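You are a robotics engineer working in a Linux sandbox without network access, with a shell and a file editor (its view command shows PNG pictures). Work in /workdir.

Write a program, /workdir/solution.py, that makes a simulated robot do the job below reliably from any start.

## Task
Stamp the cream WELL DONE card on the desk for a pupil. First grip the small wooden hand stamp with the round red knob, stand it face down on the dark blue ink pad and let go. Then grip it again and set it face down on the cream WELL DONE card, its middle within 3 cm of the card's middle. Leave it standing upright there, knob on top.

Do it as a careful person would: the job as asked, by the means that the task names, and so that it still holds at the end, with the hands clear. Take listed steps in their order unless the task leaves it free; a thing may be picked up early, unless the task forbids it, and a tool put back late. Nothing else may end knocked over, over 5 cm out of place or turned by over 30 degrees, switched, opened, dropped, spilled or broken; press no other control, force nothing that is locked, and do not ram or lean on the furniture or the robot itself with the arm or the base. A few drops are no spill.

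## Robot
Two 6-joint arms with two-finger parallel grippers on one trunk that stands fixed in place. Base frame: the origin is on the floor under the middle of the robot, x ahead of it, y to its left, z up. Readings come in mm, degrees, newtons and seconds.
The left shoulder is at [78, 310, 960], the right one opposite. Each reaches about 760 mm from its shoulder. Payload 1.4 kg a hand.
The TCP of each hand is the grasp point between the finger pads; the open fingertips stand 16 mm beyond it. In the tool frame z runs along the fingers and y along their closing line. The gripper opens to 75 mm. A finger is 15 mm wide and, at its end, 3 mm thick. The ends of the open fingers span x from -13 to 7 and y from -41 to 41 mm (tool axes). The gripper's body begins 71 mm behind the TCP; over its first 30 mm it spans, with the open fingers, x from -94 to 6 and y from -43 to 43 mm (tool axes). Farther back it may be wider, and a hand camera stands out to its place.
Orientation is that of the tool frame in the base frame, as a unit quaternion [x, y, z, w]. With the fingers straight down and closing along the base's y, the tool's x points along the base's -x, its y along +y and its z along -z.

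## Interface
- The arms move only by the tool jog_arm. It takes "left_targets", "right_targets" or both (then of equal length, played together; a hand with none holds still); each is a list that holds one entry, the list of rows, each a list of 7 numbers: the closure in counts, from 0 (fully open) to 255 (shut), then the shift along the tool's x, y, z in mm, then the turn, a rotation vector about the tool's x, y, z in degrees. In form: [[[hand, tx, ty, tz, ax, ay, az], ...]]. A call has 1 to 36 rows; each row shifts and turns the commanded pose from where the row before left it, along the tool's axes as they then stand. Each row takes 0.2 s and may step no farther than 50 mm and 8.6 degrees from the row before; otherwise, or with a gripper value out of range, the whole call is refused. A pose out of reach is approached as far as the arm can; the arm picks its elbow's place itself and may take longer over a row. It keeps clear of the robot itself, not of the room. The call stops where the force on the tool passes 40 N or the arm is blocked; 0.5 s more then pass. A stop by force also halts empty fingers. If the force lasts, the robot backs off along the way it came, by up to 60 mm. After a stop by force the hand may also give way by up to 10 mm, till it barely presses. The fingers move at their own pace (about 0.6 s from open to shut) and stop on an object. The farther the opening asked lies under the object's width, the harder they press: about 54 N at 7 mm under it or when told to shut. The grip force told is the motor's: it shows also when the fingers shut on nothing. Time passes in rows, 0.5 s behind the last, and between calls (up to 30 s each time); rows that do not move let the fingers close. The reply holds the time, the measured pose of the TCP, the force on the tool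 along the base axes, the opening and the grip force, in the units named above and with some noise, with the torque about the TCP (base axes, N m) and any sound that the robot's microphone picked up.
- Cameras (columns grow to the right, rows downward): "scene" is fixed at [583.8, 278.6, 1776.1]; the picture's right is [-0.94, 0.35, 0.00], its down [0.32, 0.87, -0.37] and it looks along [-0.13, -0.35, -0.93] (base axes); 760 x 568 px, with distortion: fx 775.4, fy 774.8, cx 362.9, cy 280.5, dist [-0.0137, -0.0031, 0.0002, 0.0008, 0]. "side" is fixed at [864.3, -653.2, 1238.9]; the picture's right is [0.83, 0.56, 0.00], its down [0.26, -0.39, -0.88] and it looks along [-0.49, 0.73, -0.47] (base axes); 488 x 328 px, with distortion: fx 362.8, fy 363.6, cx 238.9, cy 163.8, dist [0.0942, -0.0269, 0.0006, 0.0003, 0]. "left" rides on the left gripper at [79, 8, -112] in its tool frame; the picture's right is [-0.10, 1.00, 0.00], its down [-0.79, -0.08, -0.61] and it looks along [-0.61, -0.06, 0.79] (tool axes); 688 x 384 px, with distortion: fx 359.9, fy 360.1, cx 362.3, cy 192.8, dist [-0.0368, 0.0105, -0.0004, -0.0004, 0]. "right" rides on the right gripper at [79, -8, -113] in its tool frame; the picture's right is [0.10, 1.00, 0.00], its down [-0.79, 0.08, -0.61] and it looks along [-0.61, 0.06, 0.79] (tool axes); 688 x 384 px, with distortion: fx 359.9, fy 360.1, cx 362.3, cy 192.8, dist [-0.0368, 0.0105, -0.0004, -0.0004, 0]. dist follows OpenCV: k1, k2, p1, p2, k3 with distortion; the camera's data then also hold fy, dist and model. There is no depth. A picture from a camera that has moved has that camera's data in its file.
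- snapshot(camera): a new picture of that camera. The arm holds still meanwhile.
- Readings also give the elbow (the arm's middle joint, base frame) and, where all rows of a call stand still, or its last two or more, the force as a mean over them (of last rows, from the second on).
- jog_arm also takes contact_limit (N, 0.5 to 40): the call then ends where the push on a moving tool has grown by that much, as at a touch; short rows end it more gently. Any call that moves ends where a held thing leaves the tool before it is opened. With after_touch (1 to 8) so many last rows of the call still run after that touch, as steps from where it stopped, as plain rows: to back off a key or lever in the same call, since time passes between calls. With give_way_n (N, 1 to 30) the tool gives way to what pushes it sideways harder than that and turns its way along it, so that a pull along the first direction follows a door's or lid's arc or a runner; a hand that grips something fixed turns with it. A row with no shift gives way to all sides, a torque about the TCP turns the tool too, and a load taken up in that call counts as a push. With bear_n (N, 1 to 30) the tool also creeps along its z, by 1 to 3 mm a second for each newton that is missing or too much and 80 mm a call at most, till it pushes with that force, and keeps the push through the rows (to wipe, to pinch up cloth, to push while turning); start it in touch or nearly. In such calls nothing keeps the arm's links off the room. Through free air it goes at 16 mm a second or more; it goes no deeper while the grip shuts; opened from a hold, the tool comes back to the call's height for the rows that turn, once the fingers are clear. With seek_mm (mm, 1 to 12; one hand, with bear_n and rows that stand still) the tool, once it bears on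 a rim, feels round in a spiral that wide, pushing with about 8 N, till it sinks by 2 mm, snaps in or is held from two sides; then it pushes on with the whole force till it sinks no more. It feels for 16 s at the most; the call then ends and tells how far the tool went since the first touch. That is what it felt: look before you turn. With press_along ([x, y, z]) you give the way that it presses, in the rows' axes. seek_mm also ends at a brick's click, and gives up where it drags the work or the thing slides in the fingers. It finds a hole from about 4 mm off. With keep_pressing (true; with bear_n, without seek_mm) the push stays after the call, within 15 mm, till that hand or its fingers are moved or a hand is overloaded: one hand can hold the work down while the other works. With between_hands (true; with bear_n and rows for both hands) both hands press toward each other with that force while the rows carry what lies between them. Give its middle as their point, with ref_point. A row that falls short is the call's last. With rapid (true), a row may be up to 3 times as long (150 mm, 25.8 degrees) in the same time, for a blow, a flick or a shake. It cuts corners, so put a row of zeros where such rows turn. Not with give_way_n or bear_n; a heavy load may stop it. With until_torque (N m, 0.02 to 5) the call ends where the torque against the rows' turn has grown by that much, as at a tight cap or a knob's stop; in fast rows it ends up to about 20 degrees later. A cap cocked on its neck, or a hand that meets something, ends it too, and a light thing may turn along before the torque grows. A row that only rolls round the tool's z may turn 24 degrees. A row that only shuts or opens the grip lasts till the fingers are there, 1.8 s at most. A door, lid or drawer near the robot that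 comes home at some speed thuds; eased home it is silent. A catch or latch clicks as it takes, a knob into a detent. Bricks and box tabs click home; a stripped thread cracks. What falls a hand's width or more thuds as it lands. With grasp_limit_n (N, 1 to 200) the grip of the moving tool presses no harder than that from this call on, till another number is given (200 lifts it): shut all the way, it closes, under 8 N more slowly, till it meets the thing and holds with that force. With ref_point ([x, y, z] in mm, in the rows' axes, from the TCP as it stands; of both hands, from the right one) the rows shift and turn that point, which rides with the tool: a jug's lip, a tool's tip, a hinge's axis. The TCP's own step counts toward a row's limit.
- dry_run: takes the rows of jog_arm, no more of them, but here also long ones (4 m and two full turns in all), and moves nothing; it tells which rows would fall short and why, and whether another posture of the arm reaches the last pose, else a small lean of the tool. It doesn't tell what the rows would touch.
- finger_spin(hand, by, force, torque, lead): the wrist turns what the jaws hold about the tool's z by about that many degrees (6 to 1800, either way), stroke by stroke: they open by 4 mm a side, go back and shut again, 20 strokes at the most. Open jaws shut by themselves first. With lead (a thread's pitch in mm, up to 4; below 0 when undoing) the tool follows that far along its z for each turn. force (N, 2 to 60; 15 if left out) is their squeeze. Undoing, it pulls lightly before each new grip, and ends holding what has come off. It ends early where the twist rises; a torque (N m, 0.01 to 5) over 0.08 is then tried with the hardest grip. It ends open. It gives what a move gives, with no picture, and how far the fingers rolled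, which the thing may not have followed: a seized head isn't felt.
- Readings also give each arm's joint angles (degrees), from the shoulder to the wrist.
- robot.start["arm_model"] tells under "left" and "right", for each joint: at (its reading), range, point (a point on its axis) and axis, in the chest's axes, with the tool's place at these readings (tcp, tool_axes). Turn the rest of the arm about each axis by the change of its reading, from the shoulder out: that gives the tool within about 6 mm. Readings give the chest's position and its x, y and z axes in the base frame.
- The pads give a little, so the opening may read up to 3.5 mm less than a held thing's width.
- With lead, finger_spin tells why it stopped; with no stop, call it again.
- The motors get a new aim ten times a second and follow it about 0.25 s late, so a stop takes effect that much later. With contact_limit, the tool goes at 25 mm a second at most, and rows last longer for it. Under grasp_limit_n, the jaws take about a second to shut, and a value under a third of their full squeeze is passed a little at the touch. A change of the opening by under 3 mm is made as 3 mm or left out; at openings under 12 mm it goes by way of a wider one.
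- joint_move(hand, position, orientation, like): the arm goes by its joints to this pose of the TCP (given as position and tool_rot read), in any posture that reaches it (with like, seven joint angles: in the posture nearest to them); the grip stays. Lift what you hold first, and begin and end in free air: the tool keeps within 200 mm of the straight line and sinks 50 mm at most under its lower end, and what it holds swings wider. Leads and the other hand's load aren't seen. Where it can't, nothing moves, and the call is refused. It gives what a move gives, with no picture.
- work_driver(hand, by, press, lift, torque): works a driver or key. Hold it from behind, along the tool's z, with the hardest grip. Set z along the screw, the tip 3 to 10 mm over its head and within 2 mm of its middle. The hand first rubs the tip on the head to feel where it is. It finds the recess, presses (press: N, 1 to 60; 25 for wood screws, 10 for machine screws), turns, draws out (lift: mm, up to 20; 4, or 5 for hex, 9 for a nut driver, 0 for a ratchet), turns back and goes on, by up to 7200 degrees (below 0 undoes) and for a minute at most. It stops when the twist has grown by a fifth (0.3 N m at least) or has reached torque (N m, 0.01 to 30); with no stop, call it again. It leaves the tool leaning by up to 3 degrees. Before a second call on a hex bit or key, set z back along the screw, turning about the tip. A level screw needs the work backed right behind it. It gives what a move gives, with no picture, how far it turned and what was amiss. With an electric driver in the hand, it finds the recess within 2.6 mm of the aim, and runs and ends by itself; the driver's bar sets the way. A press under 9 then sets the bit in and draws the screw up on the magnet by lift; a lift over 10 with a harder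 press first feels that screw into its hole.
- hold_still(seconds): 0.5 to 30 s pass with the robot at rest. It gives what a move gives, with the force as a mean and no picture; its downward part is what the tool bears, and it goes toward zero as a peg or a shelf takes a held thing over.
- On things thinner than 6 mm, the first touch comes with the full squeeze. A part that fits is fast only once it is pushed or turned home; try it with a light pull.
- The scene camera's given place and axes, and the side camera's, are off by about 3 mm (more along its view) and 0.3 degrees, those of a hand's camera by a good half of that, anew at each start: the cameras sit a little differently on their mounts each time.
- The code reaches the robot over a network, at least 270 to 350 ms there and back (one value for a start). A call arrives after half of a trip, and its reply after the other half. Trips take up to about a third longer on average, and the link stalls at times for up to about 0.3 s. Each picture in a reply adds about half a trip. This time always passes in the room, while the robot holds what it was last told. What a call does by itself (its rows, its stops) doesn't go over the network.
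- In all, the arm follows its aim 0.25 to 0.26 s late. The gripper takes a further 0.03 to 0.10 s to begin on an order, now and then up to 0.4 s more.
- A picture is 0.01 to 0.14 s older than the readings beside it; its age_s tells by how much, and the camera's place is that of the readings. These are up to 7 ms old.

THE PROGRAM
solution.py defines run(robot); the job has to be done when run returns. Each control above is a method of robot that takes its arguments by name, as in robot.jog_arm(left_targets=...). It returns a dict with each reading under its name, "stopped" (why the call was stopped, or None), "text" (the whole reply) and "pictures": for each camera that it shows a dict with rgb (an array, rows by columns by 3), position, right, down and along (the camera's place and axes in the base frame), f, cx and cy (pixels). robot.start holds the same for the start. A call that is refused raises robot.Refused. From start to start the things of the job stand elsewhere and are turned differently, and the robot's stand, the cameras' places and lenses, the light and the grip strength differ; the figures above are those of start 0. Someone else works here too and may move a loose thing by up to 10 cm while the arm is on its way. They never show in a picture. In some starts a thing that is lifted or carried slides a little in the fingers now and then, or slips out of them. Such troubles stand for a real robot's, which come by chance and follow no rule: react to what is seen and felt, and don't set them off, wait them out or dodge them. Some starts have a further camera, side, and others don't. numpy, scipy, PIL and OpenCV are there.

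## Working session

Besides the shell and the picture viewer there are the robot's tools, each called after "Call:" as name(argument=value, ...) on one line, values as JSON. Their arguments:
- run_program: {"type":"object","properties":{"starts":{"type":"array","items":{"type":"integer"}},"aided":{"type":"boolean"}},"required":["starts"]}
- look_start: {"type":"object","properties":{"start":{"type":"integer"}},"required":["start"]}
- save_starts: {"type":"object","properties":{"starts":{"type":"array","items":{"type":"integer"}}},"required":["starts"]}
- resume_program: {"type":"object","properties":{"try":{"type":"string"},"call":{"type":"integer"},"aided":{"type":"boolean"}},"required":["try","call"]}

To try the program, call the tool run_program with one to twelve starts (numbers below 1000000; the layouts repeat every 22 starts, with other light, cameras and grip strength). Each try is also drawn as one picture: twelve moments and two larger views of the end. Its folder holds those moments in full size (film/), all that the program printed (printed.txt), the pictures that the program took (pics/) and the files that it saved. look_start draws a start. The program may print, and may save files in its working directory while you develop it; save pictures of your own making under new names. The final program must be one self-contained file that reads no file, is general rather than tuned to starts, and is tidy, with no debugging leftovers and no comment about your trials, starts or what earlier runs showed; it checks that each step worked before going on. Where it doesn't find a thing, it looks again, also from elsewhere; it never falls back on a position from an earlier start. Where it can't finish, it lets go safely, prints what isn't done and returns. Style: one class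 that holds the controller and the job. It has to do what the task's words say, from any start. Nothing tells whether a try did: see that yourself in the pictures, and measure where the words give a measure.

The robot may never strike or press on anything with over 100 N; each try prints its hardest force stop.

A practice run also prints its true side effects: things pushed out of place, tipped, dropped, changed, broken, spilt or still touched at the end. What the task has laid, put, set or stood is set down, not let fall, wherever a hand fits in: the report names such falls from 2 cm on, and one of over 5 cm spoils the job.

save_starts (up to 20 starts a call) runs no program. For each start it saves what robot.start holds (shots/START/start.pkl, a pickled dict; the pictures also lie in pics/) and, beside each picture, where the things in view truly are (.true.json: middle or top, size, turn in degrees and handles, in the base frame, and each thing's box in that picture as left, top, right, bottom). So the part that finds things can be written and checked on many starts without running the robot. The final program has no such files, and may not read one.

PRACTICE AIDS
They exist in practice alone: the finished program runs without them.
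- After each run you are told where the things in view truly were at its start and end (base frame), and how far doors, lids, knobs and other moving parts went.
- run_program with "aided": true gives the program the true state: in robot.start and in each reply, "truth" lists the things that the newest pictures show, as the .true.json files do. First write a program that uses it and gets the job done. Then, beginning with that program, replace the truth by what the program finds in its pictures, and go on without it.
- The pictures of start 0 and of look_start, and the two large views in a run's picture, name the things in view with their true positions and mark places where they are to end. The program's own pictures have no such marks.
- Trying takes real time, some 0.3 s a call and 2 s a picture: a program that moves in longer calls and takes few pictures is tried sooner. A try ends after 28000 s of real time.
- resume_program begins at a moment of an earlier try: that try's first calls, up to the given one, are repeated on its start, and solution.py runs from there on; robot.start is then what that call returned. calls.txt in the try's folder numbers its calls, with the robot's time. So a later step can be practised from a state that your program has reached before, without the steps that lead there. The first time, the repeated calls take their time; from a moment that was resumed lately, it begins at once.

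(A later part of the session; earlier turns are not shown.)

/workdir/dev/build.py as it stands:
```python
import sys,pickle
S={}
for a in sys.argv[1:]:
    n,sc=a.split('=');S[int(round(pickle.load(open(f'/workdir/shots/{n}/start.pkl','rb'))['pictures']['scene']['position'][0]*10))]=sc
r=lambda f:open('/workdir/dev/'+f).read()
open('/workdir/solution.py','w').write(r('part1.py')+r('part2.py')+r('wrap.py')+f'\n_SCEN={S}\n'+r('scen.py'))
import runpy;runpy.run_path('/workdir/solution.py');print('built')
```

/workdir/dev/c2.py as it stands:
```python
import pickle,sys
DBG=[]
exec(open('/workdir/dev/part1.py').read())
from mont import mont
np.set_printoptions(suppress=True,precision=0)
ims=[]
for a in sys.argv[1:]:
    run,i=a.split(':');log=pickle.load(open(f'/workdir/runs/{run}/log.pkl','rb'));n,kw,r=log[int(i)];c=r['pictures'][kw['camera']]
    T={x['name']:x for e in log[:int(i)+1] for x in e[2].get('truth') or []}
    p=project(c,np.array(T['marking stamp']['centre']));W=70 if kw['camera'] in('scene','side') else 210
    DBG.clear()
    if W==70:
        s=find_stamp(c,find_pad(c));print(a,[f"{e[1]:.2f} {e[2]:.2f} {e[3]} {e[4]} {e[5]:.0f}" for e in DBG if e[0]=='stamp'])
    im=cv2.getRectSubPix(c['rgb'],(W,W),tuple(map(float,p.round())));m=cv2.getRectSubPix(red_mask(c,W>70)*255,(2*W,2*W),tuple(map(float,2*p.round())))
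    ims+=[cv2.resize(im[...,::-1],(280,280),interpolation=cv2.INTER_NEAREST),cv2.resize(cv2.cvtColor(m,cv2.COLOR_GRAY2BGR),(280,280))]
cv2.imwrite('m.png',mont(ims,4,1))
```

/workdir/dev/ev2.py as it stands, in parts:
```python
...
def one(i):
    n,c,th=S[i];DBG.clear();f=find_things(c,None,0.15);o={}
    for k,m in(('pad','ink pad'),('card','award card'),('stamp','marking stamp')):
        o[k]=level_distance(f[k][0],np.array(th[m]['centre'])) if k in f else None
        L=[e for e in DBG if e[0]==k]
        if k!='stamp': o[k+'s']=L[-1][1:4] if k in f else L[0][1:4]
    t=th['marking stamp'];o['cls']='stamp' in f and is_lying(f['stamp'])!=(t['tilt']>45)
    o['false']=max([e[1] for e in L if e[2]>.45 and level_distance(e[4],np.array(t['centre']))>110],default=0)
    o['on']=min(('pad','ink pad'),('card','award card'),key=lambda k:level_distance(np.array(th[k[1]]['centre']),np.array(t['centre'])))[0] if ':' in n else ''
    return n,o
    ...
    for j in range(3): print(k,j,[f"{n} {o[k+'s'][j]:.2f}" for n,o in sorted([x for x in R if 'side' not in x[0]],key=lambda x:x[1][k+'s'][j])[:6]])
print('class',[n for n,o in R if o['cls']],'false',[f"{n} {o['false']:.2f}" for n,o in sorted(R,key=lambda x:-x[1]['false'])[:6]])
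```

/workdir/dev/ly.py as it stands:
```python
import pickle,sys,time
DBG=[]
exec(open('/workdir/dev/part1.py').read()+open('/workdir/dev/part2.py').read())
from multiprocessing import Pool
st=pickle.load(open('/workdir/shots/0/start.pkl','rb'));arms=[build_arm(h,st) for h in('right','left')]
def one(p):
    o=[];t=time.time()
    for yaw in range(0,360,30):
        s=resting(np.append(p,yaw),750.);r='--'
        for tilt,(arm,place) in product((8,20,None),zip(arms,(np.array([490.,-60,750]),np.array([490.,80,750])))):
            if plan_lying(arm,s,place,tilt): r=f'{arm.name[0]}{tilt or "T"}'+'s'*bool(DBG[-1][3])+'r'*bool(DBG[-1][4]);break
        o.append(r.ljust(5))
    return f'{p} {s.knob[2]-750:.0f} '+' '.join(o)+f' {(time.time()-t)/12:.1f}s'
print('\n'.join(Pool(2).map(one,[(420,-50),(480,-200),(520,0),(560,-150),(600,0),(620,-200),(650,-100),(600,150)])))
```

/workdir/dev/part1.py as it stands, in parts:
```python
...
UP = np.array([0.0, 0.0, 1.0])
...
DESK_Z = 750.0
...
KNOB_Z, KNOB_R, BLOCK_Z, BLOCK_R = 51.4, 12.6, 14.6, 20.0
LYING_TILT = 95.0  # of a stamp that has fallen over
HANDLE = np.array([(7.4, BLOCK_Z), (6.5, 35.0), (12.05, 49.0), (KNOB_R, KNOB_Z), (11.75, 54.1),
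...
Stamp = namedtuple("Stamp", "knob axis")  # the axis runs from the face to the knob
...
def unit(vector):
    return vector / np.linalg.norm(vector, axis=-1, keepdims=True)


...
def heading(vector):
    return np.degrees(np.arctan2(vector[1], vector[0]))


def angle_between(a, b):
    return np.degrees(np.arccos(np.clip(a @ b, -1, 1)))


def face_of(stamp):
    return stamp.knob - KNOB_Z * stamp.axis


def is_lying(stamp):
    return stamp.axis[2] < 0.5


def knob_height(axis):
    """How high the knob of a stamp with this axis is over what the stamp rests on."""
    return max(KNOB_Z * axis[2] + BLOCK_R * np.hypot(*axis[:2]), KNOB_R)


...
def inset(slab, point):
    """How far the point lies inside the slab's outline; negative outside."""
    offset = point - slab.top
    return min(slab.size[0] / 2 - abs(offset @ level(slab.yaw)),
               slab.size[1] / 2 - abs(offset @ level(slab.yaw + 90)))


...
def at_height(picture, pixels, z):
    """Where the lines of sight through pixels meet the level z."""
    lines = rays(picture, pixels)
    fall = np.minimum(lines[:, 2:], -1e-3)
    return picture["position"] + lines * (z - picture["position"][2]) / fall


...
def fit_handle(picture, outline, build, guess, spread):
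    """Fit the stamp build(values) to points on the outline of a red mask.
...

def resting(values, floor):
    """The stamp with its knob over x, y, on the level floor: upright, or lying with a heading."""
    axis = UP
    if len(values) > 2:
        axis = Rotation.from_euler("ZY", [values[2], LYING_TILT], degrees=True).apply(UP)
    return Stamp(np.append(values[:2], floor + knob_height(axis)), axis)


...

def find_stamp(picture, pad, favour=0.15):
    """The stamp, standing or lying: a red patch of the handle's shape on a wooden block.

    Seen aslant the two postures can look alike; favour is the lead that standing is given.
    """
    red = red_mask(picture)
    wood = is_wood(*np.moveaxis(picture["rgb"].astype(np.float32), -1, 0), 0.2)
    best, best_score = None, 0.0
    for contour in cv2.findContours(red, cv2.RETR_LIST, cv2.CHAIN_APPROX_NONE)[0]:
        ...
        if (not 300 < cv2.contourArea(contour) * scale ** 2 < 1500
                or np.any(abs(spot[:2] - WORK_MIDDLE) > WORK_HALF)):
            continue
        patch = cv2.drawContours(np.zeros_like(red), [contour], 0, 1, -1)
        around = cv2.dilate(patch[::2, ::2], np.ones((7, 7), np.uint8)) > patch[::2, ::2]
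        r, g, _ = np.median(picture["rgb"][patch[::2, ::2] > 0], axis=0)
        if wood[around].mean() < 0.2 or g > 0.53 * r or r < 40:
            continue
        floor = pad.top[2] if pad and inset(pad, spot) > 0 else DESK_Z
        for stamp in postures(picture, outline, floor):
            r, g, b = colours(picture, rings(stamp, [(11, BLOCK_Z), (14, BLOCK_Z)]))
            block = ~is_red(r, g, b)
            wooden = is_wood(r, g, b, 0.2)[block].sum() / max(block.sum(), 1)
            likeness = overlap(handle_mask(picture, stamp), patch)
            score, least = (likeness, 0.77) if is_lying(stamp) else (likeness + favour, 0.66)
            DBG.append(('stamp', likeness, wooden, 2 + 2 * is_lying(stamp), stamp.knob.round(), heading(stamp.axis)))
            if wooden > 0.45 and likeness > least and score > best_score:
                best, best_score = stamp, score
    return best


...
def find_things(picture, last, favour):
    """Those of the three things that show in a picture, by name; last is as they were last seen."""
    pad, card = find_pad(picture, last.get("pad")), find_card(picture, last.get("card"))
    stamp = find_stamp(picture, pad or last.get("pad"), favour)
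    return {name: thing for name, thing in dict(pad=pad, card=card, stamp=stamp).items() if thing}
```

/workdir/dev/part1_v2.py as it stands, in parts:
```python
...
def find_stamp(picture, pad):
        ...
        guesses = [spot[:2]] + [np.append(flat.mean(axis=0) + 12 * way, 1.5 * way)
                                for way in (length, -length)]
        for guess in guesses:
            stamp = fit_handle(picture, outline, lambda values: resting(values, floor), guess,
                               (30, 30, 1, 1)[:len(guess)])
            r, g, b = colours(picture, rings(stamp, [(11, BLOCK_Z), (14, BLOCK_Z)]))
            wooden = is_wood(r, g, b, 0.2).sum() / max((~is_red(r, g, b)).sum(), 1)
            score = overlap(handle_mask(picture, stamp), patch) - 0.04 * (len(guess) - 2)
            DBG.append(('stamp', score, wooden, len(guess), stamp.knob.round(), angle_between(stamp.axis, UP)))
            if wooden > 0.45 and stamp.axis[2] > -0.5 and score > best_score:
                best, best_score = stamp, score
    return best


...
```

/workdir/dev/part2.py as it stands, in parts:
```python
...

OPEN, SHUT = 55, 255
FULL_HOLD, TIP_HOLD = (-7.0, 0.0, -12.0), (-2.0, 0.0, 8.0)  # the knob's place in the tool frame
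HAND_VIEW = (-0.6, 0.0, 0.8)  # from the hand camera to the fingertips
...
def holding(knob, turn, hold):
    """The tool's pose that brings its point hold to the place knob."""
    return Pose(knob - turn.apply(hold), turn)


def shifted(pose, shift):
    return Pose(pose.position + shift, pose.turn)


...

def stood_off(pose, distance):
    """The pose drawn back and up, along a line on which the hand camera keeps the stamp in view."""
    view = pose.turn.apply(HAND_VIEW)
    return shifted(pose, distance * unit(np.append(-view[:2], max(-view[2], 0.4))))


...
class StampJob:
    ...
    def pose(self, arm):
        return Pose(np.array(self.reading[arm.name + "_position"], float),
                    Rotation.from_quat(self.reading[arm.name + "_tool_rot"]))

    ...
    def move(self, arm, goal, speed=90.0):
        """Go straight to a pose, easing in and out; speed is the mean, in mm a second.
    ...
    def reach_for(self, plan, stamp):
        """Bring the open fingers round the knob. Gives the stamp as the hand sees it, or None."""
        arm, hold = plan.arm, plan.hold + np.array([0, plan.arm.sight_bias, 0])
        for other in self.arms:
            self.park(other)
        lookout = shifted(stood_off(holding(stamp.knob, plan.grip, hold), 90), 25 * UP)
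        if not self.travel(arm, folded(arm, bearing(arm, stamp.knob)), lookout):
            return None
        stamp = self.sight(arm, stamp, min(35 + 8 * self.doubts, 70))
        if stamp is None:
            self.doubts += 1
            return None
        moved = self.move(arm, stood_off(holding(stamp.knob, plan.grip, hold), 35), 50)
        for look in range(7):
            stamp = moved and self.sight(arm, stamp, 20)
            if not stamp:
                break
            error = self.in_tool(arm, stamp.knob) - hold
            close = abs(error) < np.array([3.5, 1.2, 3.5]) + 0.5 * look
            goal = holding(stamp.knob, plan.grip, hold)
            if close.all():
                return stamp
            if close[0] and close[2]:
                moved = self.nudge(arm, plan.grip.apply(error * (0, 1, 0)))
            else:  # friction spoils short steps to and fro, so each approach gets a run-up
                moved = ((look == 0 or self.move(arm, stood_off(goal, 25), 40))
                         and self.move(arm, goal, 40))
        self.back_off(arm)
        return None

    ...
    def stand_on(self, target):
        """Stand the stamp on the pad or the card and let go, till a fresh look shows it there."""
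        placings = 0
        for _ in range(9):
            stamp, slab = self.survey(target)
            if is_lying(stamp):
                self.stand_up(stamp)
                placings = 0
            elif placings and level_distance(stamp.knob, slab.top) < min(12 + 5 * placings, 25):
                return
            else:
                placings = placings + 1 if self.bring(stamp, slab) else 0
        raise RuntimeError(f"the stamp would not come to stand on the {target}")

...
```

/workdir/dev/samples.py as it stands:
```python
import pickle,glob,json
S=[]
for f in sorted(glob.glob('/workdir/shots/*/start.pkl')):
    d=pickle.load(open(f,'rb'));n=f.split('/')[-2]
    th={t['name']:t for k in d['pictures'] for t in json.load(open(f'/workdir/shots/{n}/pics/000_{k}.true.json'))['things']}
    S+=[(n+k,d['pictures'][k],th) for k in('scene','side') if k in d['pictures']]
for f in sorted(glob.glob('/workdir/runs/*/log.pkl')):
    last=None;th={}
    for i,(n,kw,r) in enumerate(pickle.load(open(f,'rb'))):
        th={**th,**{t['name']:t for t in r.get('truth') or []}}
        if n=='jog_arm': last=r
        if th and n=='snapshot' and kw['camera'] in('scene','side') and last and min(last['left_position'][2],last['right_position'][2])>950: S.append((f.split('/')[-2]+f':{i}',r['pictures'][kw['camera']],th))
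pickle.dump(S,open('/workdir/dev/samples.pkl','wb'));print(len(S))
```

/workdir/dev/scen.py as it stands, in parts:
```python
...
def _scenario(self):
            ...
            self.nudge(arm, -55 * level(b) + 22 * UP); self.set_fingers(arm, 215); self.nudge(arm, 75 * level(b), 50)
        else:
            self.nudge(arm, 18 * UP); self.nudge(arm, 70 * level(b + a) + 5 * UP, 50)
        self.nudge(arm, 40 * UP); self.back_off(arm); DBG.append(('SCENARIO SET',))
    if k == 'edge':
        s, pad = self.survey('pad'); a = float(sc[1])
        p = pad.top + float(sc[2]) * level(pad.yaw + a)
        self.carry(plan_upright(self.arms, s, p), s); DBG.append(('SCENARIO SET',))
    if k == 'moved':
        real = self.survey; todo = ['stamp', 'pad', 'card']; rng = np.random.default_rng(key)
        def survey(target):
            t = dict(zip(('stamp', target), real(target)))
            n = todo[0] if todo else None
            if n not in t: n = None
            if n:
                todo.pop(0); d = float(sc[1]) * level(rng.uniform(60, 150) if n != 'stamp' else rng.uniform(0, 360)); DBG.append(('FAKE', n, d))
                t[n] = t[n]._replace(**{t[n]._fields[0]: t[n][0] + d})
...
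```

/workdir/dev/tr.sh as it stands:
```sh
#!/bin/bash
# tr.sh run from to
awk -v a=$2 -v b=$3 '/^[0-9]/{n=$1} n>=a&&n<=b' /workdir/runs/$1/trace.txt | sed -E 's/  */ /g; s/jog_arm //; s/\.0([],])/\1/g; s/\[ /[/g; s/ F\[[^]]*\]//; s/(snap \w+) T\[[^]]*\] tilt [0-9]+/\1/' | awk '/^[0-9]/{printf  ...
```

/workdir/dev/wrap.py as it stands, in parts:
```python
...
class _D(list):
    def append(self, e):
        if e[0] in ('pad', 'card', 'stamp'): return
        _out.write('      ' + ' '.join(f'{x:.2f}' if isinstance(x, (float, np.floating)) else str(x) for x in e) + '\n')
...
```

View /workdir/dev/m.png

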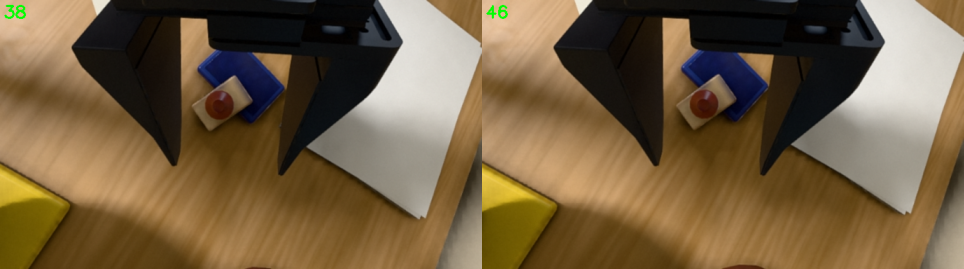

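```bash
cd /workdir/dev && export OMP_NUM_THREADS=1; python3 - <<'E'
s=open('part1.py').read()
def rep(a,b):
    global s
    assert s.count(a)==1,a
    s=s.replace(a,b)
rep(s[s.index('def resting('):s.index('def find_stamp(')],'''def resting(values, floor, tilt):
    """The stamp on the level floor, tilted; values are the knob's x and y and the tilt's heading."""
    axis = Rotation.from_euler("ZY", [values[2], tilt], degrees=True).apply(UP)
    return Stamp(np.append(values[:2], floor + knob_height(axis)), axis)


def postures(picture, outline, pad):
    """The stamps that best explain a red patch's outline: upright, leaning on the pad, lying."""
    spot = at_height(picture, outline.mean(axis=0) / 2, DESK_Z + 50)[0]
    floor = pad.top[2] if pad and inset(pad, spot) > 0 else DESK_Z
    yield fit_handle(picture, outline, partial(resting, floor=floor, tilt=0), [*spot[:2], 0], 30)
    if pad:
        stamp = fit_handle(picture, outline, partial(resting, floor=DESK_Z, tilt=LEANING_TILT),
                           [*spot[:2], heading(spot - pad.top)], 30)
        if -28 < inset(pad, face_of(stamp)) < 3 and (spot - pad.top)[:2] @ stamp.axis[:2] > 0:
            yield stamp
    flat = at_height(picture, outline / 2, floor + KNOB_R)[:, :2]
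    middle = flat.mean(axis=0)
    length = np.linalg.eigh(np.cov(flat.T))[1][:, 1]
    for way in (length, -length):
        knob_end = outline[(flat - middle) @ way > -14]  # the block may hide the other end
        yield fit_handle(picture, knob_end, partial(resting, floor=floor, tilt=LYING_TILT),
                         [*(middle + 8 * way), heading(way)], 25)


''')
rep('''        floor = pad.top[2] if pad and inset(pad, spot) > 0 else DESK_Z
        for stamp in postures(picture, outline, floor):''','''        for stamp in postures(picture, outline, pad):''')
rep("LYING_TILT = 95.0  # of a stamp that has fallen over","LEANING_TILT, LYING_TILT = 20.0, 95.0  # of a stamp half on the pad, and of one that has fallen over")
rep("stamp.knob.round(), heading(stamp.axis)))","stamp.knob.round(), angle_between(stamp.axis, UP)))")
open('part1.py','w').write(s)
s=open('part2.py').read()
rep('''def stood_off(pose, distance):
    """The pose drawn back and up, along a line on which the hand camera keeps the stamp in view."""
    view = pose.turn.apply(HAND_VIEW)
    return shifted(pose, distance * unit(np.append(-view[:2], max(-view[2], 0.4))))''','''def stood_off(pose, distance, slope=0.4):
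    """The pose drawn back along the hand camera's view, but rising by at least this slope."""
    view = pose.turn.apply(HAND_VIEW)
    return shifted(pose, distance * unit(np.append(-view[:2], max(-view[2], slope))))''')
rep('''        moved = self.move(arm, stood_off(holding(stamp.knob, plan.grip, hold), 35), 50)''','''        slope = 3.0 if is_lying(stamp) else 0.4  # a lying stamp's block stands higher than its knob
        moved = self.move(arm, stood_off(holding(stamp.knob, plan.grip, hold), 35, slope), 50)''')
rep("stood_off(goal, 25), 40)","stood_off(goal, 25, slope), 40)")
rep("for _ in range(9):","for _ in range(14):")
open('part2.py','w').write(s)
s=open('ly.py').read().replace('np.append(p,yaw),750.','np.append(p,yaw),750.,95');open('ly.py','w').write(s)
s=open('ev2.py').read().replace('find_things(c,None,0.15)','find_things(c,{},0.15)').replace("is_lying(f['stamp'])!=(t['tilt']>45)","abs(angle_between(f['stamp'].axis,UP)-t['tilt'])>12").replace("o[k]>15","o[k]>25");open('ev2.py','w').write(s)
E
python3 c2.py 016_start29:29 016_start29:30 | cut -c1-300; python3 samples.py; python3 ev2.py | grep -E "missed|class" | cut -c1-420
```

```text
016_start29:29 ['0.65 1.00 2 [ 617. -159.  801.] 0', '0.95 1.00 2 [ 615. -158.  805.] 20', '0.56 1.00 4 [ 623. -155.  765.] 95', '0.77 1.00 4 [ 633. -173.  765.] 95']
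016_start29:30 []
489
pad missed ['0side', '11side', '20side', '29side', '50side', '52side', '54side', '60side', '66side', '70side', '85side', '89side', '9side', '97side', '015_start31:42', '015_start31:49', '015_start33:28', '016_start29:22', '016_start29:30', '016_start29:41', '016_start29:49', '016_start29:60', '016_start29:71', '016_start29:94'] wrong []
card missed ['0side', '14side', '013_start21:70', '013_start21:71', '013_start21:72', '013_start21:74'] wrong []
stamp missed ['42scene', '43side', '97side', '016_start29:22', '016_start29:30', '016_start29:41', '016_start29:49', '016_start29:60', '016_start29:71', '016_start29:94'] wrong [('015_start31:42', 35), ('015_start31:49', 35), ('015_start33:28', 35)]
class ['013_start14:19', '013_start14:23', '013_start14:27', '013_start14:31', '013_start14:35', '013_start14:39', '013_start14:43', '013_start14:47', '013_start14:51', '015_start14:19', '015_start14:23', '015_start14:24', '015_start14:25', '015_start14:29', '015_start14:33', '015_start14:34', '015_start14:35', '015_start14:39', '015_start14:43', '015_start14:44', '015_start14:45', '015_start14:49', '015_start14:53',
```

```bash
cd /workdir/dev && export OMP_NUM_THREADS=1; sed -i "s/if o\['cls'\]\]/if o['cls'] and 'start14' not in n]/" ev2.py; python3 ev2.py | grep class | cut -c1-420; cd ..; python3 dev/build.py 14=tip:0 29=edge:90:38 43=edge:180:52
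```

```text
class [] false ['88side 0.79', '56side 0.74', '66scene 0.72', '006_start2:35 0.72', '18side 0.71', '54scene 0.71']
built
```

Call:
run_program(starts=[14,29,43], aided=true)

```text
start 14: the program ran to its end; ended at 319 s after 169 calls; force stops 0; side effects: none; picture: runs/017_start14/film.png
truly, at the start (base frame, mm): marking stamp middle [515.0, 167.0, 782.0], turned -118.0 degrees; ink pad middle [500.0, -72.0, 756.0], turned 25.0 degrees; award card middle [633.0, -2.0, 751.0], turned -2.0 degrees; specimen slide middle [415.0, 540.0, 751.0], turned -87.0 degrees; specimen slide middle [465.0, 540.0, 751.0], turned -86.0 degrees; specimen slide middle [515.0, 540.0, 751.0], turned -87.0 degrees; teaching clock minute hand middle [516.0, -380.0, 899.0], turned to -0.0 degrees (shut 0.0, open 360.0); teaching clock hour hand middle [522.0, -380.0, 887.0], turned to 0.0 degrees (shut 0.0, open 360.0); rechargeable battery middle [535.0, 390.0, 757.0], turned -2.0 degrees; recipe card in a pouch middle [430.0, 710.0, 751.0], turned -90.0 degrees; rechargeable battery middle [535.0, 358.0, 757.0], turned -5.0 degrees; teaching clock middle [535.0, -380.0, 857.0], turned -90.0 degrees; rechargeable battery middle [535.0, 326.0, 757.0], turned -3.0 degrees; rechargeable battery middle [535.0, 294.0, 757.0], turned -2.0 degrees; rock drawer middle [549.0, -80.0, 645.0], slid to 0.0 (shut 0.0, open 336.0); microscope lamp switch middle [630.0, 485.0, 784.0], turned to 0.0 degrees (shut 0.0, open 24.0)
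truly, at the end (base frame, mm): marking stamp middle [636.0, -1.0, 783.0], turned -46.0 degrees; ink pad middle [502.0, -72.0, 756.0], turned 26.0 degrees; award card middle [636.0, 1.0, 751.0], turned -1.0 degrees; teaching clock minute hand middle [516.0, -380.0, 899.0], turned to -0.0 degrees (shut 0.0, open 360.0); teaching clock hour hand middle [522.0, -380.0, 887.0], turned to 0.0 degrees (shut 0.0, open 360.0); teaching clock middle [535.0, -380.0, 857.0], turned -90.0 degrees; rechargeable battery middle [535.0, 326.0, 757.0], turned -3.0 degrees; rechargeable battery middle [535.0, 358.0, 757.0], turned -5.0 degrees; rechargeable battery middle [535.0, 294.0, 757.0], turned -2.0 degrees; rechargeable battery middle [535.0, 390.0, 757.0], turned -2.0 degrees; second charger spring contact middle [659.0, 307.0, 772.0], slid to -0.0 (shut 0.0, open 5.0); first charger spring contact middle [659.0, 353.0, 772.0], slid to -0.0 (shut 0.0, open 5.0)
truly, parts that move: teaching clock minute hand turns from 0 (shut) to 360 (open) degrees: -0 at the start, -0 to -0 on the way, -0 at the end; teaching clock hour hand turns from 0 (shut) to 360 (open) degrees: 0 at the start, 0 to 0 on the way, 0 at the end; rock drawer slides from 0 (shut) to 336 (open) mm: 0 at the start, 0 to 0 on the way, 0 at the end; microscope lamp switch turns from 0 (shut) to 24 (open) degrees: 0 at the start, 0 to 0 on the way, 0 at the end; first charger spring contact slides from 0 (shut) to 5 (open) mm: -0 at the start, -0 to -0 on the way, -0 at the end; second charger spring contact slides from 0 (shut) to 5 (open) mm: -0 at the start, -0 to -0 on the way, -0 at the end; microscope stage slides from 0 (shut) to 10 (open) mm: -0 at the start, -0 to -0 on the way, -0 at the end; globe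 ball turns from 0 (shut) to 360 (open) degrees: 0 at the start, 0 to 0 on the way, 0 at the end
Done: the stamp was inked and stands upright on the card.

start 29: the program ran to its end; ended at 138 s after 74 calls; force stops 0; side effects: none; picture: runs/017_start29/film.png
truly, at the start (base frame, mm): marking stamp middle [467.0, 108.0, 782.0], turned -73.0 degrees; ink pad middle [612.0, -99.0, 756.0], turned 168.0 degrees; award card middle [470.0, -60.0, 751.0], turned 141.0 degrees; specimen slide middle [365.0, 540.0, 751.0], turned -87.0 degrees; specimen slide middle [415.0, 540.0, 751.0], turned -86.0 degrees; specimen slide middle [465.0, 540.0, 751.0], turned -87.0 degrees; rechargeable battery middle [485.0, 390.0, 757.0], turned -2.0 degrees; teaching clock minute hand middle [466.0, -380.0, 899.0], turned to -0.0 degrees (shut 0.0, open 360.0); teaching clock hour hand middle [472.0, -380.0, 887.0], turned to 0.0 degrees (shut 0.0, open 360.0); rechargeable battery middle [485.0, 358.0, 757.0], turned -5.0 degrees; rechargeable battery middle [485.0, 326.0, 757.0], turned -3.0 degrees; teaching clock middle [485.0, -380.0, 857.0], turned -90.0 degrees; rechargeable battery middle [485.0, 294.0, 757.0], turned -2.0 degrees; recipe card in a pouch middle [380.0, 710.0, 751.0], turned -90.0 degrees; microscope lamp switch middle [580.0, 485.0, 784.0], turned to 0.0 degrees (shut 0.0, open 24.0); rock drawer middle [499.0, -80.0, 645.0], slid to 0.0 (shut 0.0, open 336.0)
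truly, at the end (base frame, mm): marking stamp middle [475.0, -62.0, 783.0], turned -122.0 degrees; ink pad middle [613.0, -100.0, 756.0], turned 168.0 degrees; award card middle [472.0, -59.0, 751.0], turned 141.0 degrees; teaching clock minute hand middle [466.0, -380.0, 899.0], turned to -0.0 degrees (shut 0.0, open 360.0); teaching clock hour hand middle [472.0, -380.0, 887.0], turned to 0.0 degrees (shut 0.0, open 360.0); teaching clock middle [485.0, -380.0, 857.0], turned -90.0 degrees; rechargeable battery middle [485.0, 326.0, 757.0], turned -3.0 degrees; rechargeable battery middle [485.0, 358.0, 757.0], turned -5.0 degrees; rechargeable battery middle [485.0, 294.0, 757.0], turned -2.0 degrees; rechargeable battery middle [485.0, 390.0, 757.0], turned -2.0 degrees; specimen slide middle [365.0, 540.0, 751.0], turned -87.0 degrees; specimen slide middle [415.0, 540.0, 751.0], turned -86.0 degrees; specimen slide middle [465.0, 540.0, 751.0], turned -87.0 degrees; first charger spring contact middle [609.0, 353.0, 772.0], slid to -0.0 (shut 0.0, open 5.0); second charger spring contact middle [609.0, 307.0, 772.0], slid to -0.0 (shut 0.0, open 5.0); microscope lamp switch middle [580.0, 485.0, 784.0], turned to 0.0 degrees (shut 0.0, open 24.0)
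truly, parts that move: teaching clock minute hand turns from 0 (shut) to 360 (open) degrees: -0 at the start, -0 to -0 on the way, -0 at the end; teaching clock hour hand turns from 0 (shut) to 360 (open) degrees: 0 at the start, 0 to 0 on the way, 0 at the end; microscope lamp switch turns from 0 (shut) to 24 (open) degrees: 0 at the start, 0 to 0 on the way, 0 at the end; rock drawer slides from 0 (shut) to 336 (open) mm: 0 at the start, 0 to 0 on the way, 0 at the end; first charger spring contact slides from 0 (shut) to 5 (open) mm: -0 at the start, -0 to -0 on the way, -0 at the end; second charger spring contact slides from 0 (shut) to 5 (open) mm: -0 at the start, -0 to -0 on the way, -0 at the end; globe ball turns from 0 (shut) to 360 (open) degrees: 0 at the start, 0 to 0 on the way, 0 at the end
Done: the stamp was inked and stands upright on the card.

start 43: the program ran to its end; ended at 134 s after 70 calls; force stops 0; side effects: none; picture: runs/017_start43/film.png
truly, at the start (base frame, mm): marking stamp middle [545.0, 220.0, 782.0], turned 27.0 degrees; ink pad middle [469.0, -144.0, 756.0], turned -63.0 degrees; award card middle [452.0, 0.0, 751.0], turned -153.0 degrees; specimen slide middle [365.0, 540.0, 751.0], turned -87.0 degrees; specimen slide middle [415.0, 540.0, 751.0], turned -86.0 degrees; teaching clock minute hand middle [466.0, -380.0, 899.0], turned to -0.0 degrees (shut 0.0, open 360.0); teaching clock hour hand middle [472.0, -380.0, 887.0], turned to 0.0 degrees (shut 0.0, open 360.0); specimen slide middle [465.0, 540.0, 751.0], turned -87.0 degrees; rechargeable battery middle [485.0, 390.0, 757.0], turned -2.0 degrees; teaching clock middle [485.0, -380.0, 857.0], turned -90.0 degrees; rechargeable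 battery middle [485.0, 358.0, 757.0], turned -5.0 degrees; rechargeable battery middle [485.0, 326.0, 757.0], turned -3.0 degrees; recipe card in a pouch middle [380.0, 710.0, 751.0], turned -90.0 degrees; rechargeable battery middle [485.0, 294.0, 757.0], turned -2.0 degrees; microscope lamp switch middle [580.0, 485.0, 784.0], turned to 0.0 degrees (shut 0.0, open 24.0); rock drawer middle [499.0, -80.0, 645.0], slid to 0.0 (shut 0.0, open 336.0)
truly, at the end (base frame, mm): marking stamp middle [454.0, 2.0, 783.0], turned -3.0 degrees; ink pad middle [471.0, -146.0, 756.0], turned -61.0 degrees; award card middle [454.0, 1.0, 751.0], turned -153.0 degrees; teaching clock minute hand middle [466.0, -380.0, 899.0], turned to -0.0 degrees (shut 0.0, open 360.0); teaching clock hour hand middle [472.0, -380.0, 887.0], turned to 0.0 degrees (shut 0.0, open 360.0); teaching clock middle [485.0, -380.0, 857.0], turned -90.0 degrees; rechargeable battery middle [485.0, 326.0, 757.0], turned -3.0 degrees; rechargeable battery middle [485.0, 294.0, 757.0], turned -2.0 degrees; specimen slide middle [365.0, 540.0, 751.0], turned -87.0 degrees; specimen slide middle [415.0, 540.0, 751.0], turned -86.0 degrees; first charger spring contact middle [609.0, 353.0, 772.0], slid to -0.0 (shut 0.0, open 5.0); second charger spring contact middle [609.0, 307.0, 772.0], slid to -0.0 (shut 0.0, open 5.0); microscope stage middle [639.0, 530.0, 824.0], slid to -0.0 (shut 0.0, open 10.0); battery charger middle [655.0, 330.0, 764.0], turned -90.0 degrees
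truly, parts that move: teaching clock minute hand turns from 0 (shut) to 360 (open) degrees: -0 at the start, -0 to -0 on the way, -0 at the end; teaching clock hour hand turns from 0 (shut) to 360 (open) degrees: 0 at the start, 0 to 0 on the way, 0 at the end; microscope lamp switch turns from 0 (shut) to 24 (open) degrees: 0 at the start, 0 to 0 on the way, 0 at the end; rock drawer slides from 0 (shut) to 336 (open) mm: 0 at the start, 0 to 0 on the way, 0 at the end; first charger spring contact slides from 0 (shut) to 5 (open) mm: -0 at the start, -0 to -0 on the way, -0 at the end; second charger spring contact slides from 0 (shut) to 5 (open) mm: -0 at the start, -0 to -0 on the way, -0 at the end; microscope stage slides from 0 (shut) to 10 (open) mm: -0 at the start, -0 to -0 on the way, -0 at the end; microscope focus knob turns from 0 (shut) to 240 (open) degrees: -0 at the start, -0 to -0 on the way, -0 at the end
Done: the stamp was inked and stands upright on the card.
```

```bash
cd /workdir && python3 dev/rep.py 017 | cut -c1-700; dev/tr.sh 017_start14 25 42 | cut -c1-150
```

```text
017_start14 318s 170 11:gripL g12 t0 | 14:rel hi0 dz0 t95>95 ard154 | 30:STAMP+11 | 54:STAMP+9 | 60:STAMP+7 | 63:STAMP+6 | 91:gripL g22 t96 | 99:rel hi14 dz2 t99>95 pad180 | 111:gripL g24 t95 | 118:rel hi19 dz2 t10>0 ard183 | 128:gripL g23 t1 | 140:rel hi31 dz1 t3>0 pad2 | 153:gripL g23 t0 | 166:rel hi34 dz1 t0>0 ard2 END 2 0 'ok'
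017_start29 138s 75 13:gripR g23 t0 | 21:rel hi31 dz4 t5>25 pad45 | 36:gripR g23 t10 | 47:rel hi34 dz3 t9>0 pad9 | 58:gripR g23 t2 | 71:rel hi33 dz1 t2>0 ard4 END 4 0 'ok'
017_start43 133s 71 12:gripL g23 t3 | 19:rel hi29 dz6 t3>21 pad62 | 31:gripR g22 t16 | 41:rel hi41 dz6 t16>0 pad5 | 54:gripR g23 t1 | 67:rel hi33 dz1 t1>0 ard1 END 1 0 'ok'

25 snap left sight 0.87 seen [590.1 125.9 765.4] [50.4 -26.4] [-29.5 -9.4 112. ]
26 left 10r t63.8 p[573, 119.9, 802.7] gap 58.7 0.1 T[569, 138, 764] tilt 95  track [-0.3 -0.3 -0.5]
27 snap left sight 0.88 seen [588.7 128.6 764.1] [50. -27.] [12.7 3. 40.5]
28 left 6r t66.6 p[588.6, 123, 776.9] gap 58.7 0.1 T[568, 139, 766] tilt 90  track [6.4 -3.4 8.2]
29 snap left sight 0.86 seen [587.6 127.3 767. ] [50.5 -27. ] [6.4 4.6 7.4]
30 left 4r t69.0 p[569.4, 127, 786.7] gap 58.7 0.0 T[558, 144, 764] tilt 95  track [-4.3 4.4 -8.7]
31 left 4r t70.7 p[580.2, 125, 772.1] gap 58.7 0.0 T[557, 144, 766] tilt 91  track [-0.9 -0.1 0.5]
32 snap left sight 0.83 seen [577.1 134. 767.4] [51.6 -24.7] [3.2 9.5 3.4]
33 left 5r t73.2 p[562.9, 129.8, 794.3] gap 58.7 0.1 T[556, 146, 764] tilt 95  track [-0.3 0.5 -1.5]
34 left 4r t74.9 p[572.1, 128.7, 777.5] gap 58.7 0.0 T[555, 146, 766] tilt 90  track [1.5 -3.1 5.5]
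35 snap left sight 0.80 seen [576.8 136.7 766.7] [52.3 -23.3] [2.1 6.2 12.6]
36 left 2r t76.8 p[572.6, 132.6, 779] gap 58.5 0.0 T[554, 147, 766] tilt 90  track [2.5 -1.9 1.5]
37 snap left sight 0.81 seen [577.7 138.1 766.9] [52.8 -22.1] [3.4 3.7 13.4]
38 left 2r t78.8 p[572.2, 137.4, 779.2] gap 58.7 0.1 T[553, 148, 766] tilt 90  track [0.8 1.3 0.2]
39 snap left sight 0.77 seen [578.3 140. 766.2] [52.8 -22.1] [4. 0.6 14. ]
40 left 4r t81.2 p[560.2, 139.1, 788.4] gap 58.7 0.0 T[551, 150, 765] tilt 94  track [-4.3 3.8 -6.2]
41 left 4r t82.8 p[574, 136.6, 772.3] gap 58.7 0.0 T[550, 151, 766] tilt 91  track [2.1 -1.2 1.5]
42 snap left sight 0.62 seen None None None
```

```bash
cd /workdir/dev && python3 - <<'E'
s=open('part2.py').read()
def rep(a,b):
    global s
    assert s.count(a)==1,a
    s=s.replace(a,b)
rep('''        slope = 3.0 if is_lying(stamp) else 0.4  # a lying stamp's block stands higher than its knob
''','''        slope = 0.4
        if is_lying(stamp):  # its block stands close beside the knob, and higher
            slope, arm.closure = 3.0, AJAR
''')
rep("OPEN, SHUT = 55, 255","OPEN, AJAR, SHUT = 55, 115, 255")
open('part2.py','w').write(s)
s=open('scen.py').read()
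rep("    if k == 'moved':","""    if k == 'refuse':
        def vp(arm): raise RuntimeError('of a test')
        self.view_past = vp
    if k == 'hidden':
        oldv = self.view_past
        def vp(arm):
            p = oldv(arm); p['rgb'][:] = np.nan; return p
        self.view_past = vp
    if k in ('moved', 'hidden'):""")
open('scen.py','w').write(s)
E
cd ..; python3 dev/build.py 14=tip:0 40=hidden:55 42=refuse
```

```text
built
```

Call:
run_program(starts=[14,40,42], aided=true)

```text
start 14: the program ran to its end; ended at 228 s after 115 calls; force stops 0; side effects: none; picture: runs/018_start14/film.png
truly, at the start (base frame, mm): marking stamp middle [515.0, 167.0, 782.0], turned -118.0 degrees; ink pad middle [500.0, -72.0, 756.0], turned 25.0 degrees; award card middle [633.0, -2.0, 751.0], turned -2.0 degrees; specimen slide middle [415.0, 540.0, 751.0], turned -87.0 degrees; specimen slide middle [465.0, 540.0, 751.0], turned -86.0 degrees; specimen slide middle [515.0, 540.0, 751.0], turned -87.0 degrees; teaching clock minute hand middle [516.0, -380.0, 899.0], turned to -0.0 degrees (shut 0.0, open 360.0); teaching clock hour hand middle [522.0, -380.0, 887.0], turned to 0.0 degrees (shut 0.0, open 360.0); rechargeable battery middle [535.0, 390.0, 757.0], turned -2.0 degrees; recipe card in a pouch middle [430.0, 710.0, 751.0], turned -90.0 degrees; rechargeable battery middle [535.0, 358.0, 757.0], turned -5.0 degrees; teaching clock middle [535.0, -380.0, 857.0], turned -90.0 degrees; rechargeable battery middle [535.0, 326.0, 757.0], turned -3.0 degrees; rechargeable battery middle [535.0, 294.0, 757.0], turned -2.0 degrees; rock drawer middle [549.0, -80.0, 645.0], slid to 0.0 (shut 0.0, open 336.0); microscope lamp switch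 middle [630.0, 485.0, 784.0], turned to 0.0 degrees (shut 0.0, open 24.0)
truly, at the end (base frame, mm): marking stamp middle [643.0, 3.0, 783.0], turned -141.0 degrees; ink pad middle [500.0, -72.0, 756.0], turned 25.0 degrees; award card middle [634.0, -3.0, 751.0], turned -2.0 degrees; teaching clock minute hand middle [516.0, -380.0, 899.0], turned to -0.0 degrees (shut 0.0, open 360.0); teaching clock hour hand middle [522.0, -380.0, 887.0], turned to 0.0 degrees (shut 0.0, open 360.0); teaching clock middle [535.0, -380.0, 857.0], turned -90.0 degrees; rechargeable battery middle [535.0, 326.0, 757.0], turned -3.0 degrees; rechargeable battery middle [535.0, 358.0, 757.0], turned -5.0 degrees; rechargeable battery middle [535.0, 294.0, 757.0], turned -2.0 degrees; rechargeable battery middle [535.0, 390.0, 757.0], turned -2.0 degrees; second charger spring contact middle [659.0, 307.0, 772.0], slid to -0.0 (shut 0.0, open 5.0); first charger spring contact middle [659.0, 353.0, 772.0], slid to -0.0 (shut 0.0, open 5.0)
truly, parts that move: teaching clock minute hand turns from 0 (shut) to 360 (open) degrees: -0 at the start, -0 to -0 on the way, -0 at the end; teaching clock hour hand turns from 0 (shut) to 360 (open) degrees: 0 at the start, 0 to 0 on the way, 0 at the end; rock drawer slides from 0 (shut) to 336 (open) mm: 0 at the start, 0 to 0 on the way, 0 at the end; microscope lamp switch turns from 0 (shut) to 24 (open) degrees: 0 at the start, 0 to 0 on the way, 0 at the end; second charger spring contact slides from 0 (shut) to 5 (open) mm: -0 at the start, -0 to -0 on the way, -0 at the end; first charger spring contact slides from 0 (shut) to 5 (open) mm: -0 at the start, -0 to -0 on the way, -0 at the end; microscope stage slides from 0 (shut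) to 10 (open) mm: -0 at the start, -0 to -0 on the way, -0 at the end; globe ball turns from 0 (shut) to 360 (open) degrees: 0 at the start, 0 to 0 on the way, 0 at the end
Done: the stamp was inked and stands upright on the card.

start 40: the program ran to its end; ended at 197 s after 103 calls; force stops 0; side effects: none; picture: runs/018_start40/film.png
truly, at the start (base frame, mm): marking stamp middle [466.0, -7.0, 782.0], turned -160.0 degrees; ink pad middle [620.0, -254.0, 756.0], turned -92.0 degrees; award card middle [601.0, 46.0, 751.0], turned 123.0 degrees; rechargeable battery middle [535.0, 194.0, 757.0], turned -2.0 degrees; rechargeable battery middle [535.0, 226.0, 757.0], turned -3.0 degrees; teaching clock minute hand middle [516.0, -480.0, 899.0], turned to -0.0 degrees (shut 0.0, open 360.0); teaching clock hour hand middle [522.0, -480.0, 887.0], turned to 0.0 degrees (shut 0.0, open 360.0); rechargeable battery middle [535.0, 258.0, 757.0], turned -5.0 degrees; rechargeable battery middle [535.0, 290.0, 757.0], turned -2.0 degrees; teaching clock middle [535.0, -480.0, 857.0], turned -90.0 degrees; rock drawer middle [549.0, -180.0, 645.0], slid to 0.0 (shut 0.0, open 336.0); second charger spring contact middle [659.0, 207.0, 772.0], slid to -0.0 (shut 0.0, open 5.0); specimen slide middle [415.0, 440.0, 751.0], turned -87.0 degrees; first charger spring contact middle [659.0, 253.0, 772.0], slid to -0.0 (shut 0.0, open 5.0); specimen slide middle [465.0, 440.0, 751.0], turned -86.0 degrees; specimen slide middle [515.0, 440.0, 751.0], turned -87.0 degrees
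truly, at the end (base frame, mm): marking stamp middle [614.0, 73.0, 783.0], turned -164.0 degrees; ink pad middle [620.0, -254.0, 756.0], turned -92.0 degrees; award card middle [618.0, 75.0, 751.0], turned 122.0 degrees; teaching clock minute hand middle [516.0, -480.0, 899.0], turned to -0.0 degrees (shut 0.0, open 360.0); specimen slide middle [415.0, 440.0, 751.0], turned -87.0 degrees; teaching clock hour hand middle [522.0, -480.0, 887.0], turned to 0.0 degrees (shut 0.0, open 360.0); specimen slide middle [465.0, 440.0, 751.0], turned -86.0 degrees; teaching clock middle [535.0, -480.0, 857.0], turned -90.0 degrees; rechargeable battery middle [535.0, 290.0, 757.0], turned -2.0 degrees; rechargeable battery middle [535.0, 258.0, 757.0], turned -5.0 degrees; specimen slide middle [515.0, 440.0, 751.0], turned -87.0 degrees; rechargeable battery middle [535.0, 226.0, 757.0], turned -3.0 degrees; rechargeable battery middle [535.0, 194.0, 757.0], turned -2.0 degrees; recipe card in a pouch middle [430.0, 610.0, 751.0], turned -90.0 degrees; microscope lamp switch middle [630.0, 385.0, 784.0], turned to 0.0 degrees (shut 0.0, open 24.0); first charger spring contact middle [659.0, 253.0, 772.0], slid to -0.0 (shut 0.0, open 5.0)
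truly, parts that move: teaching clock minute hand turns from 0 (shut) to 360 (open) degrees: -0 at the start, -0 to -0 on the way, -0 at the end; teaching clock hour hand turns from 0 (shut) to 360 (open) degrees: 0 at the start, 0 to 0 on the way, 0 at the end; rock drawer slides from 0 (shut) to 336 (open) mm: 0 at the start, 0 to 0 on the way, 0 at the end; second charger spring contact slides from 0 (shut) to 5 (open) mm: -0 at the start, -0 to -0 on the way, -0 at the end; first charger spring contact slides from 0 (shut) to 5 (open) mm: -0 at the start, -0 to -0 on the way, -0 at the end; microscope lamp switch turns from 0 (shut) to 24 (open) degrees: 0 at the start, 0 to 0 on the way, 0 at the end; globe ball turns from 0 (shut) to 360 (open) degrees: 0 at the start, 0 to 0 on the way, 0 at the end; microscope stage slides from 0 (shut) to 10 (open) mm: -0 at the start, -0 to -0 on the way, -0 at the end
Done: the stamp was inked and stands upright on the card.

start 42: the program ran to its end; ended at 48 s after 23 calls; force stops 0; side effects: none; picture: runs/018_start42/film.png
truly, at the start (base frame, mm): marking stamp middle [485.0, 215.0, 782.0], turned 178.0 degrees; ink pad middle [589.0, -27.0, 756.0], turned -114.0 degrees; award card middle [405.0, -11.0, 751.0], turned 122.0 degrees; rechargeable battery middle [485.0, 294.0, 757.0], turned -2.0 degrees; rechargeable battery middle [485.0, 326.0, 757.0], turned -3.0 degrees; rechargeable battery middle [485.0, 358.0, 757.0], turned -5.0 degrees; rechargeable battery middle [485.0, 390.0, 757.0], turned -2.0 degrees; second charger spring contact middle [609.0, 307.0, 772.0], slid to -0.0 (shut 0.0, open 5.0); first charger spring contact middle [609.0, 353.0, 772.0], slid to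 -0.0 (shut 0.0, open 5.0); teaching clock minute hand middle [466.0, -380.0, 899.0], turned to -0.0 degrees (shut 0.0, open 360.0); teaching clock hour hand middle [472.0, -380.0, 887.0], turned to 0.0 degrees (shut 0.0, open 360.0); specimen slide middle [365.0, 540.0, 751.0], turned -87.0 degrees; specimen slide middle [415.0, 540.0, 751.0], turned -86.0 degrees; rock drawer middle [499.0, -80.0, 645.0], slid to 0.0 (shut 0.0, open 336.0); teaching clock middle [485.0, -380.0, 857.0], turned -90.0 degrees; specimen slide middle [465.0, 540.0, 751.0], turned -87.0 degrees
truly, at the end (base frame, mm): marking stamp middle [482.0, 216.0, 782.0], turned 178.0 degrees; ink pad middle [589.0, -27.0, 756.0], turned -114.0 degrees; award card middle [405.0, -11.0, 751.0], turned 122.0 degrees; teaching clock minute hand middle [466.0, -380.0, 899.0], turned to -0.0 degrees (shut 0.0, open 360.0); teaching clock hour hand middle [472.0, -380.0, 887.0], turned to 0.0 degrees (shut 0.0, open 360.0); teaching clock middle [485.0, -380.0, 857.0], turned -90.0 degrees; rechargeable battery middle [485.0, 326.0, 757.0], turned -3.0 degrees; rechargeable battery middle [485.0, 358.0, 757.0], turned -5.0 degrees; rechargeable battery middle [485.0, 294.0, 757.0], turned -2.0 degrees; rechargeable battery middle [485.0, 390.0, 757.0], turned -2.0 degrees; specimen slide middle [415.0, 540.0, 751.0], turned -86.0 degrees; specimen slide middle [465.0, 540.0, 751.0], turned -87.0 degrees; second charger spring contact middle [609.0, 307.0, 772.0], slid to -0.0 (shut 0.0, open 5.0); first charger spring contact middle [609.0, 353.0, 772.0], slid to -0.0 (shut 0.0, open 5.0); microscope lamp switch middle [580.0, 485.0, 784.0], turned to 0.0 degrees (shut 0.0, open 24.0); microscope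 stage middle [639.0, 530.0, 824.0], slid to -0.0 (shut 0.0, open 10.0)
truly, parts that move: second charger spring contact slides from 0 (shut) to 5 (open) mm: -0 at the start, -0 to -0 on the way, -0 at the end; first charger spring contact slides from 0 (shut) to 5 (open) mm: -0 at the start, -0 to -0 on the way, -0 at the end; teaching clock minute hand turns from 0 (shut) to 360 (open) degrees: -0 at the start, -0 to -0 on the way, -0 at the end; teaching clock hour hand turns from 0 (shut) to 360 (open) degrees: 0 at the start, 0 to 0 on the way, 0 at the end; rock drawer slides from 0 (shut) to 336 (open) mm: 0 at the start, 0 to 0 on the way, 0 at the end; microscope lamp switch turns from 0 (shut) to 24 (open) degrees: 0 at the start, 0 to 0 on the way, 0 at the end; microscope stage slides from 0 (shut) to 10 (open) mm: -0 at the start, -0 to -0 on the way, -0 at the end
Not done: inking the stamp and standing it on the card, because of a test.
```

```bash
cd /workdir && python3 dev/rep.py 018 | cut -c1-520; grep -n -E "plan|MOVED|UNDER|FAKE" runs/018_start40/trace.txt | sed -E 's/ +/ /g; s/\.0//g' | cut -c1-200
```

```text
018_start14 227s 116 13:gripL g12 t0 | 16:rel hi0 dz0 t95>95 ard154 | 32:gripL g21 t96 | 41:rel hi17 dz1 t96>95 pad165 | 56:gripR g23 t97 | 66:rel hi50 dz5 t12>0 pad102 | 76:gripR g23 t0 | 86:rel hi31 dz0 t0>0 pad6 | 100:gripL g23 t1 | 112:rel hi32 dz4 t10>0 ard11 END 11 0 'ok'
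018_start40 196s 104 14:gripR g22 t3 | 30:rel hi36 dz1 t3>0 ard145 | 40:gripR g23 t1 | 53:rel hi34 dz0 t1>0 pad7 | 64:gripR g22 t2 | 74:CARD+24 | 76:rel hi31 dz3 t4>0 ard35 | 90:gripL g23 t0 | 90:CARD+5 | 100:rel hi34 dz2 t1>0 ard4 END 4 0 'ok'
018_start42 48s 24 13:gripL g22 t3 | 21:rel hi34 dz1 t3>0 ard240 END 240 0 'Not done: inking the stamp and standing it on the card, because of a test.\n'
5: FAKE stamp [19.7 51.3 0. ]
6: plan right 35 [ 610. -256. 762.]
14: FAKE pad [-19.2 51.6 0. ]
15: plan right 35 [ 590.8 -204.4 762. ]
52: NOT UNDER
73: plan right 35 [ 610. -256. 762.]
125: FAKE card [23.9 49.5 0. ]
126: plan right 51 [613.9 91.5 752. ]
156:71 jog_arm right 7r t139.8 p[625.5, 92.2, 791.5] F[7.5, 4, -1] gap 21.9 59.5 T[615, 80, 784] tilt 3 award card MOVED [601, 46, 751]->[603, 48, 751] 
163:74 jog_arm right 6r t143.9 p[633.1, 109.3, 791.8] F[0.5, -1.1, 2.4] gap 21.9 59.8 T[625, 100, 785] tilt 4 award card MOVED [603, 48, 751]->[614, 69, 751] 
167:76 jog_arm right 2r t146.3 p[635.1, 105.9, 793.7] F[0.3, 1.4, -0.2] gap 58.9 0.1 T[631, 101, 783] tilt 0 award card MOVED [614, 69, 751]->[617, 69, 751] 
173: plan left 35 [604. 64. 752.]
198:90 jog_arm left 2r t175.5 p[635.9, 96, 800.2] F[1.5, -0.2, 0.6] gap 23 60.2 T[632, 106, 784] tilt 0 award card MOVED [617, 69, 751]->[617, 74, 751] 
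220:100 jog_arm left 2r t188.4 p[611.6, 56.8, 801.3] F[-2.6, 1.9, 0.6] gap 58.9 0 T[614, 73, 783] tilt 0 award card MOVED [617, 74, 751]->[618, 75, 751] 
```

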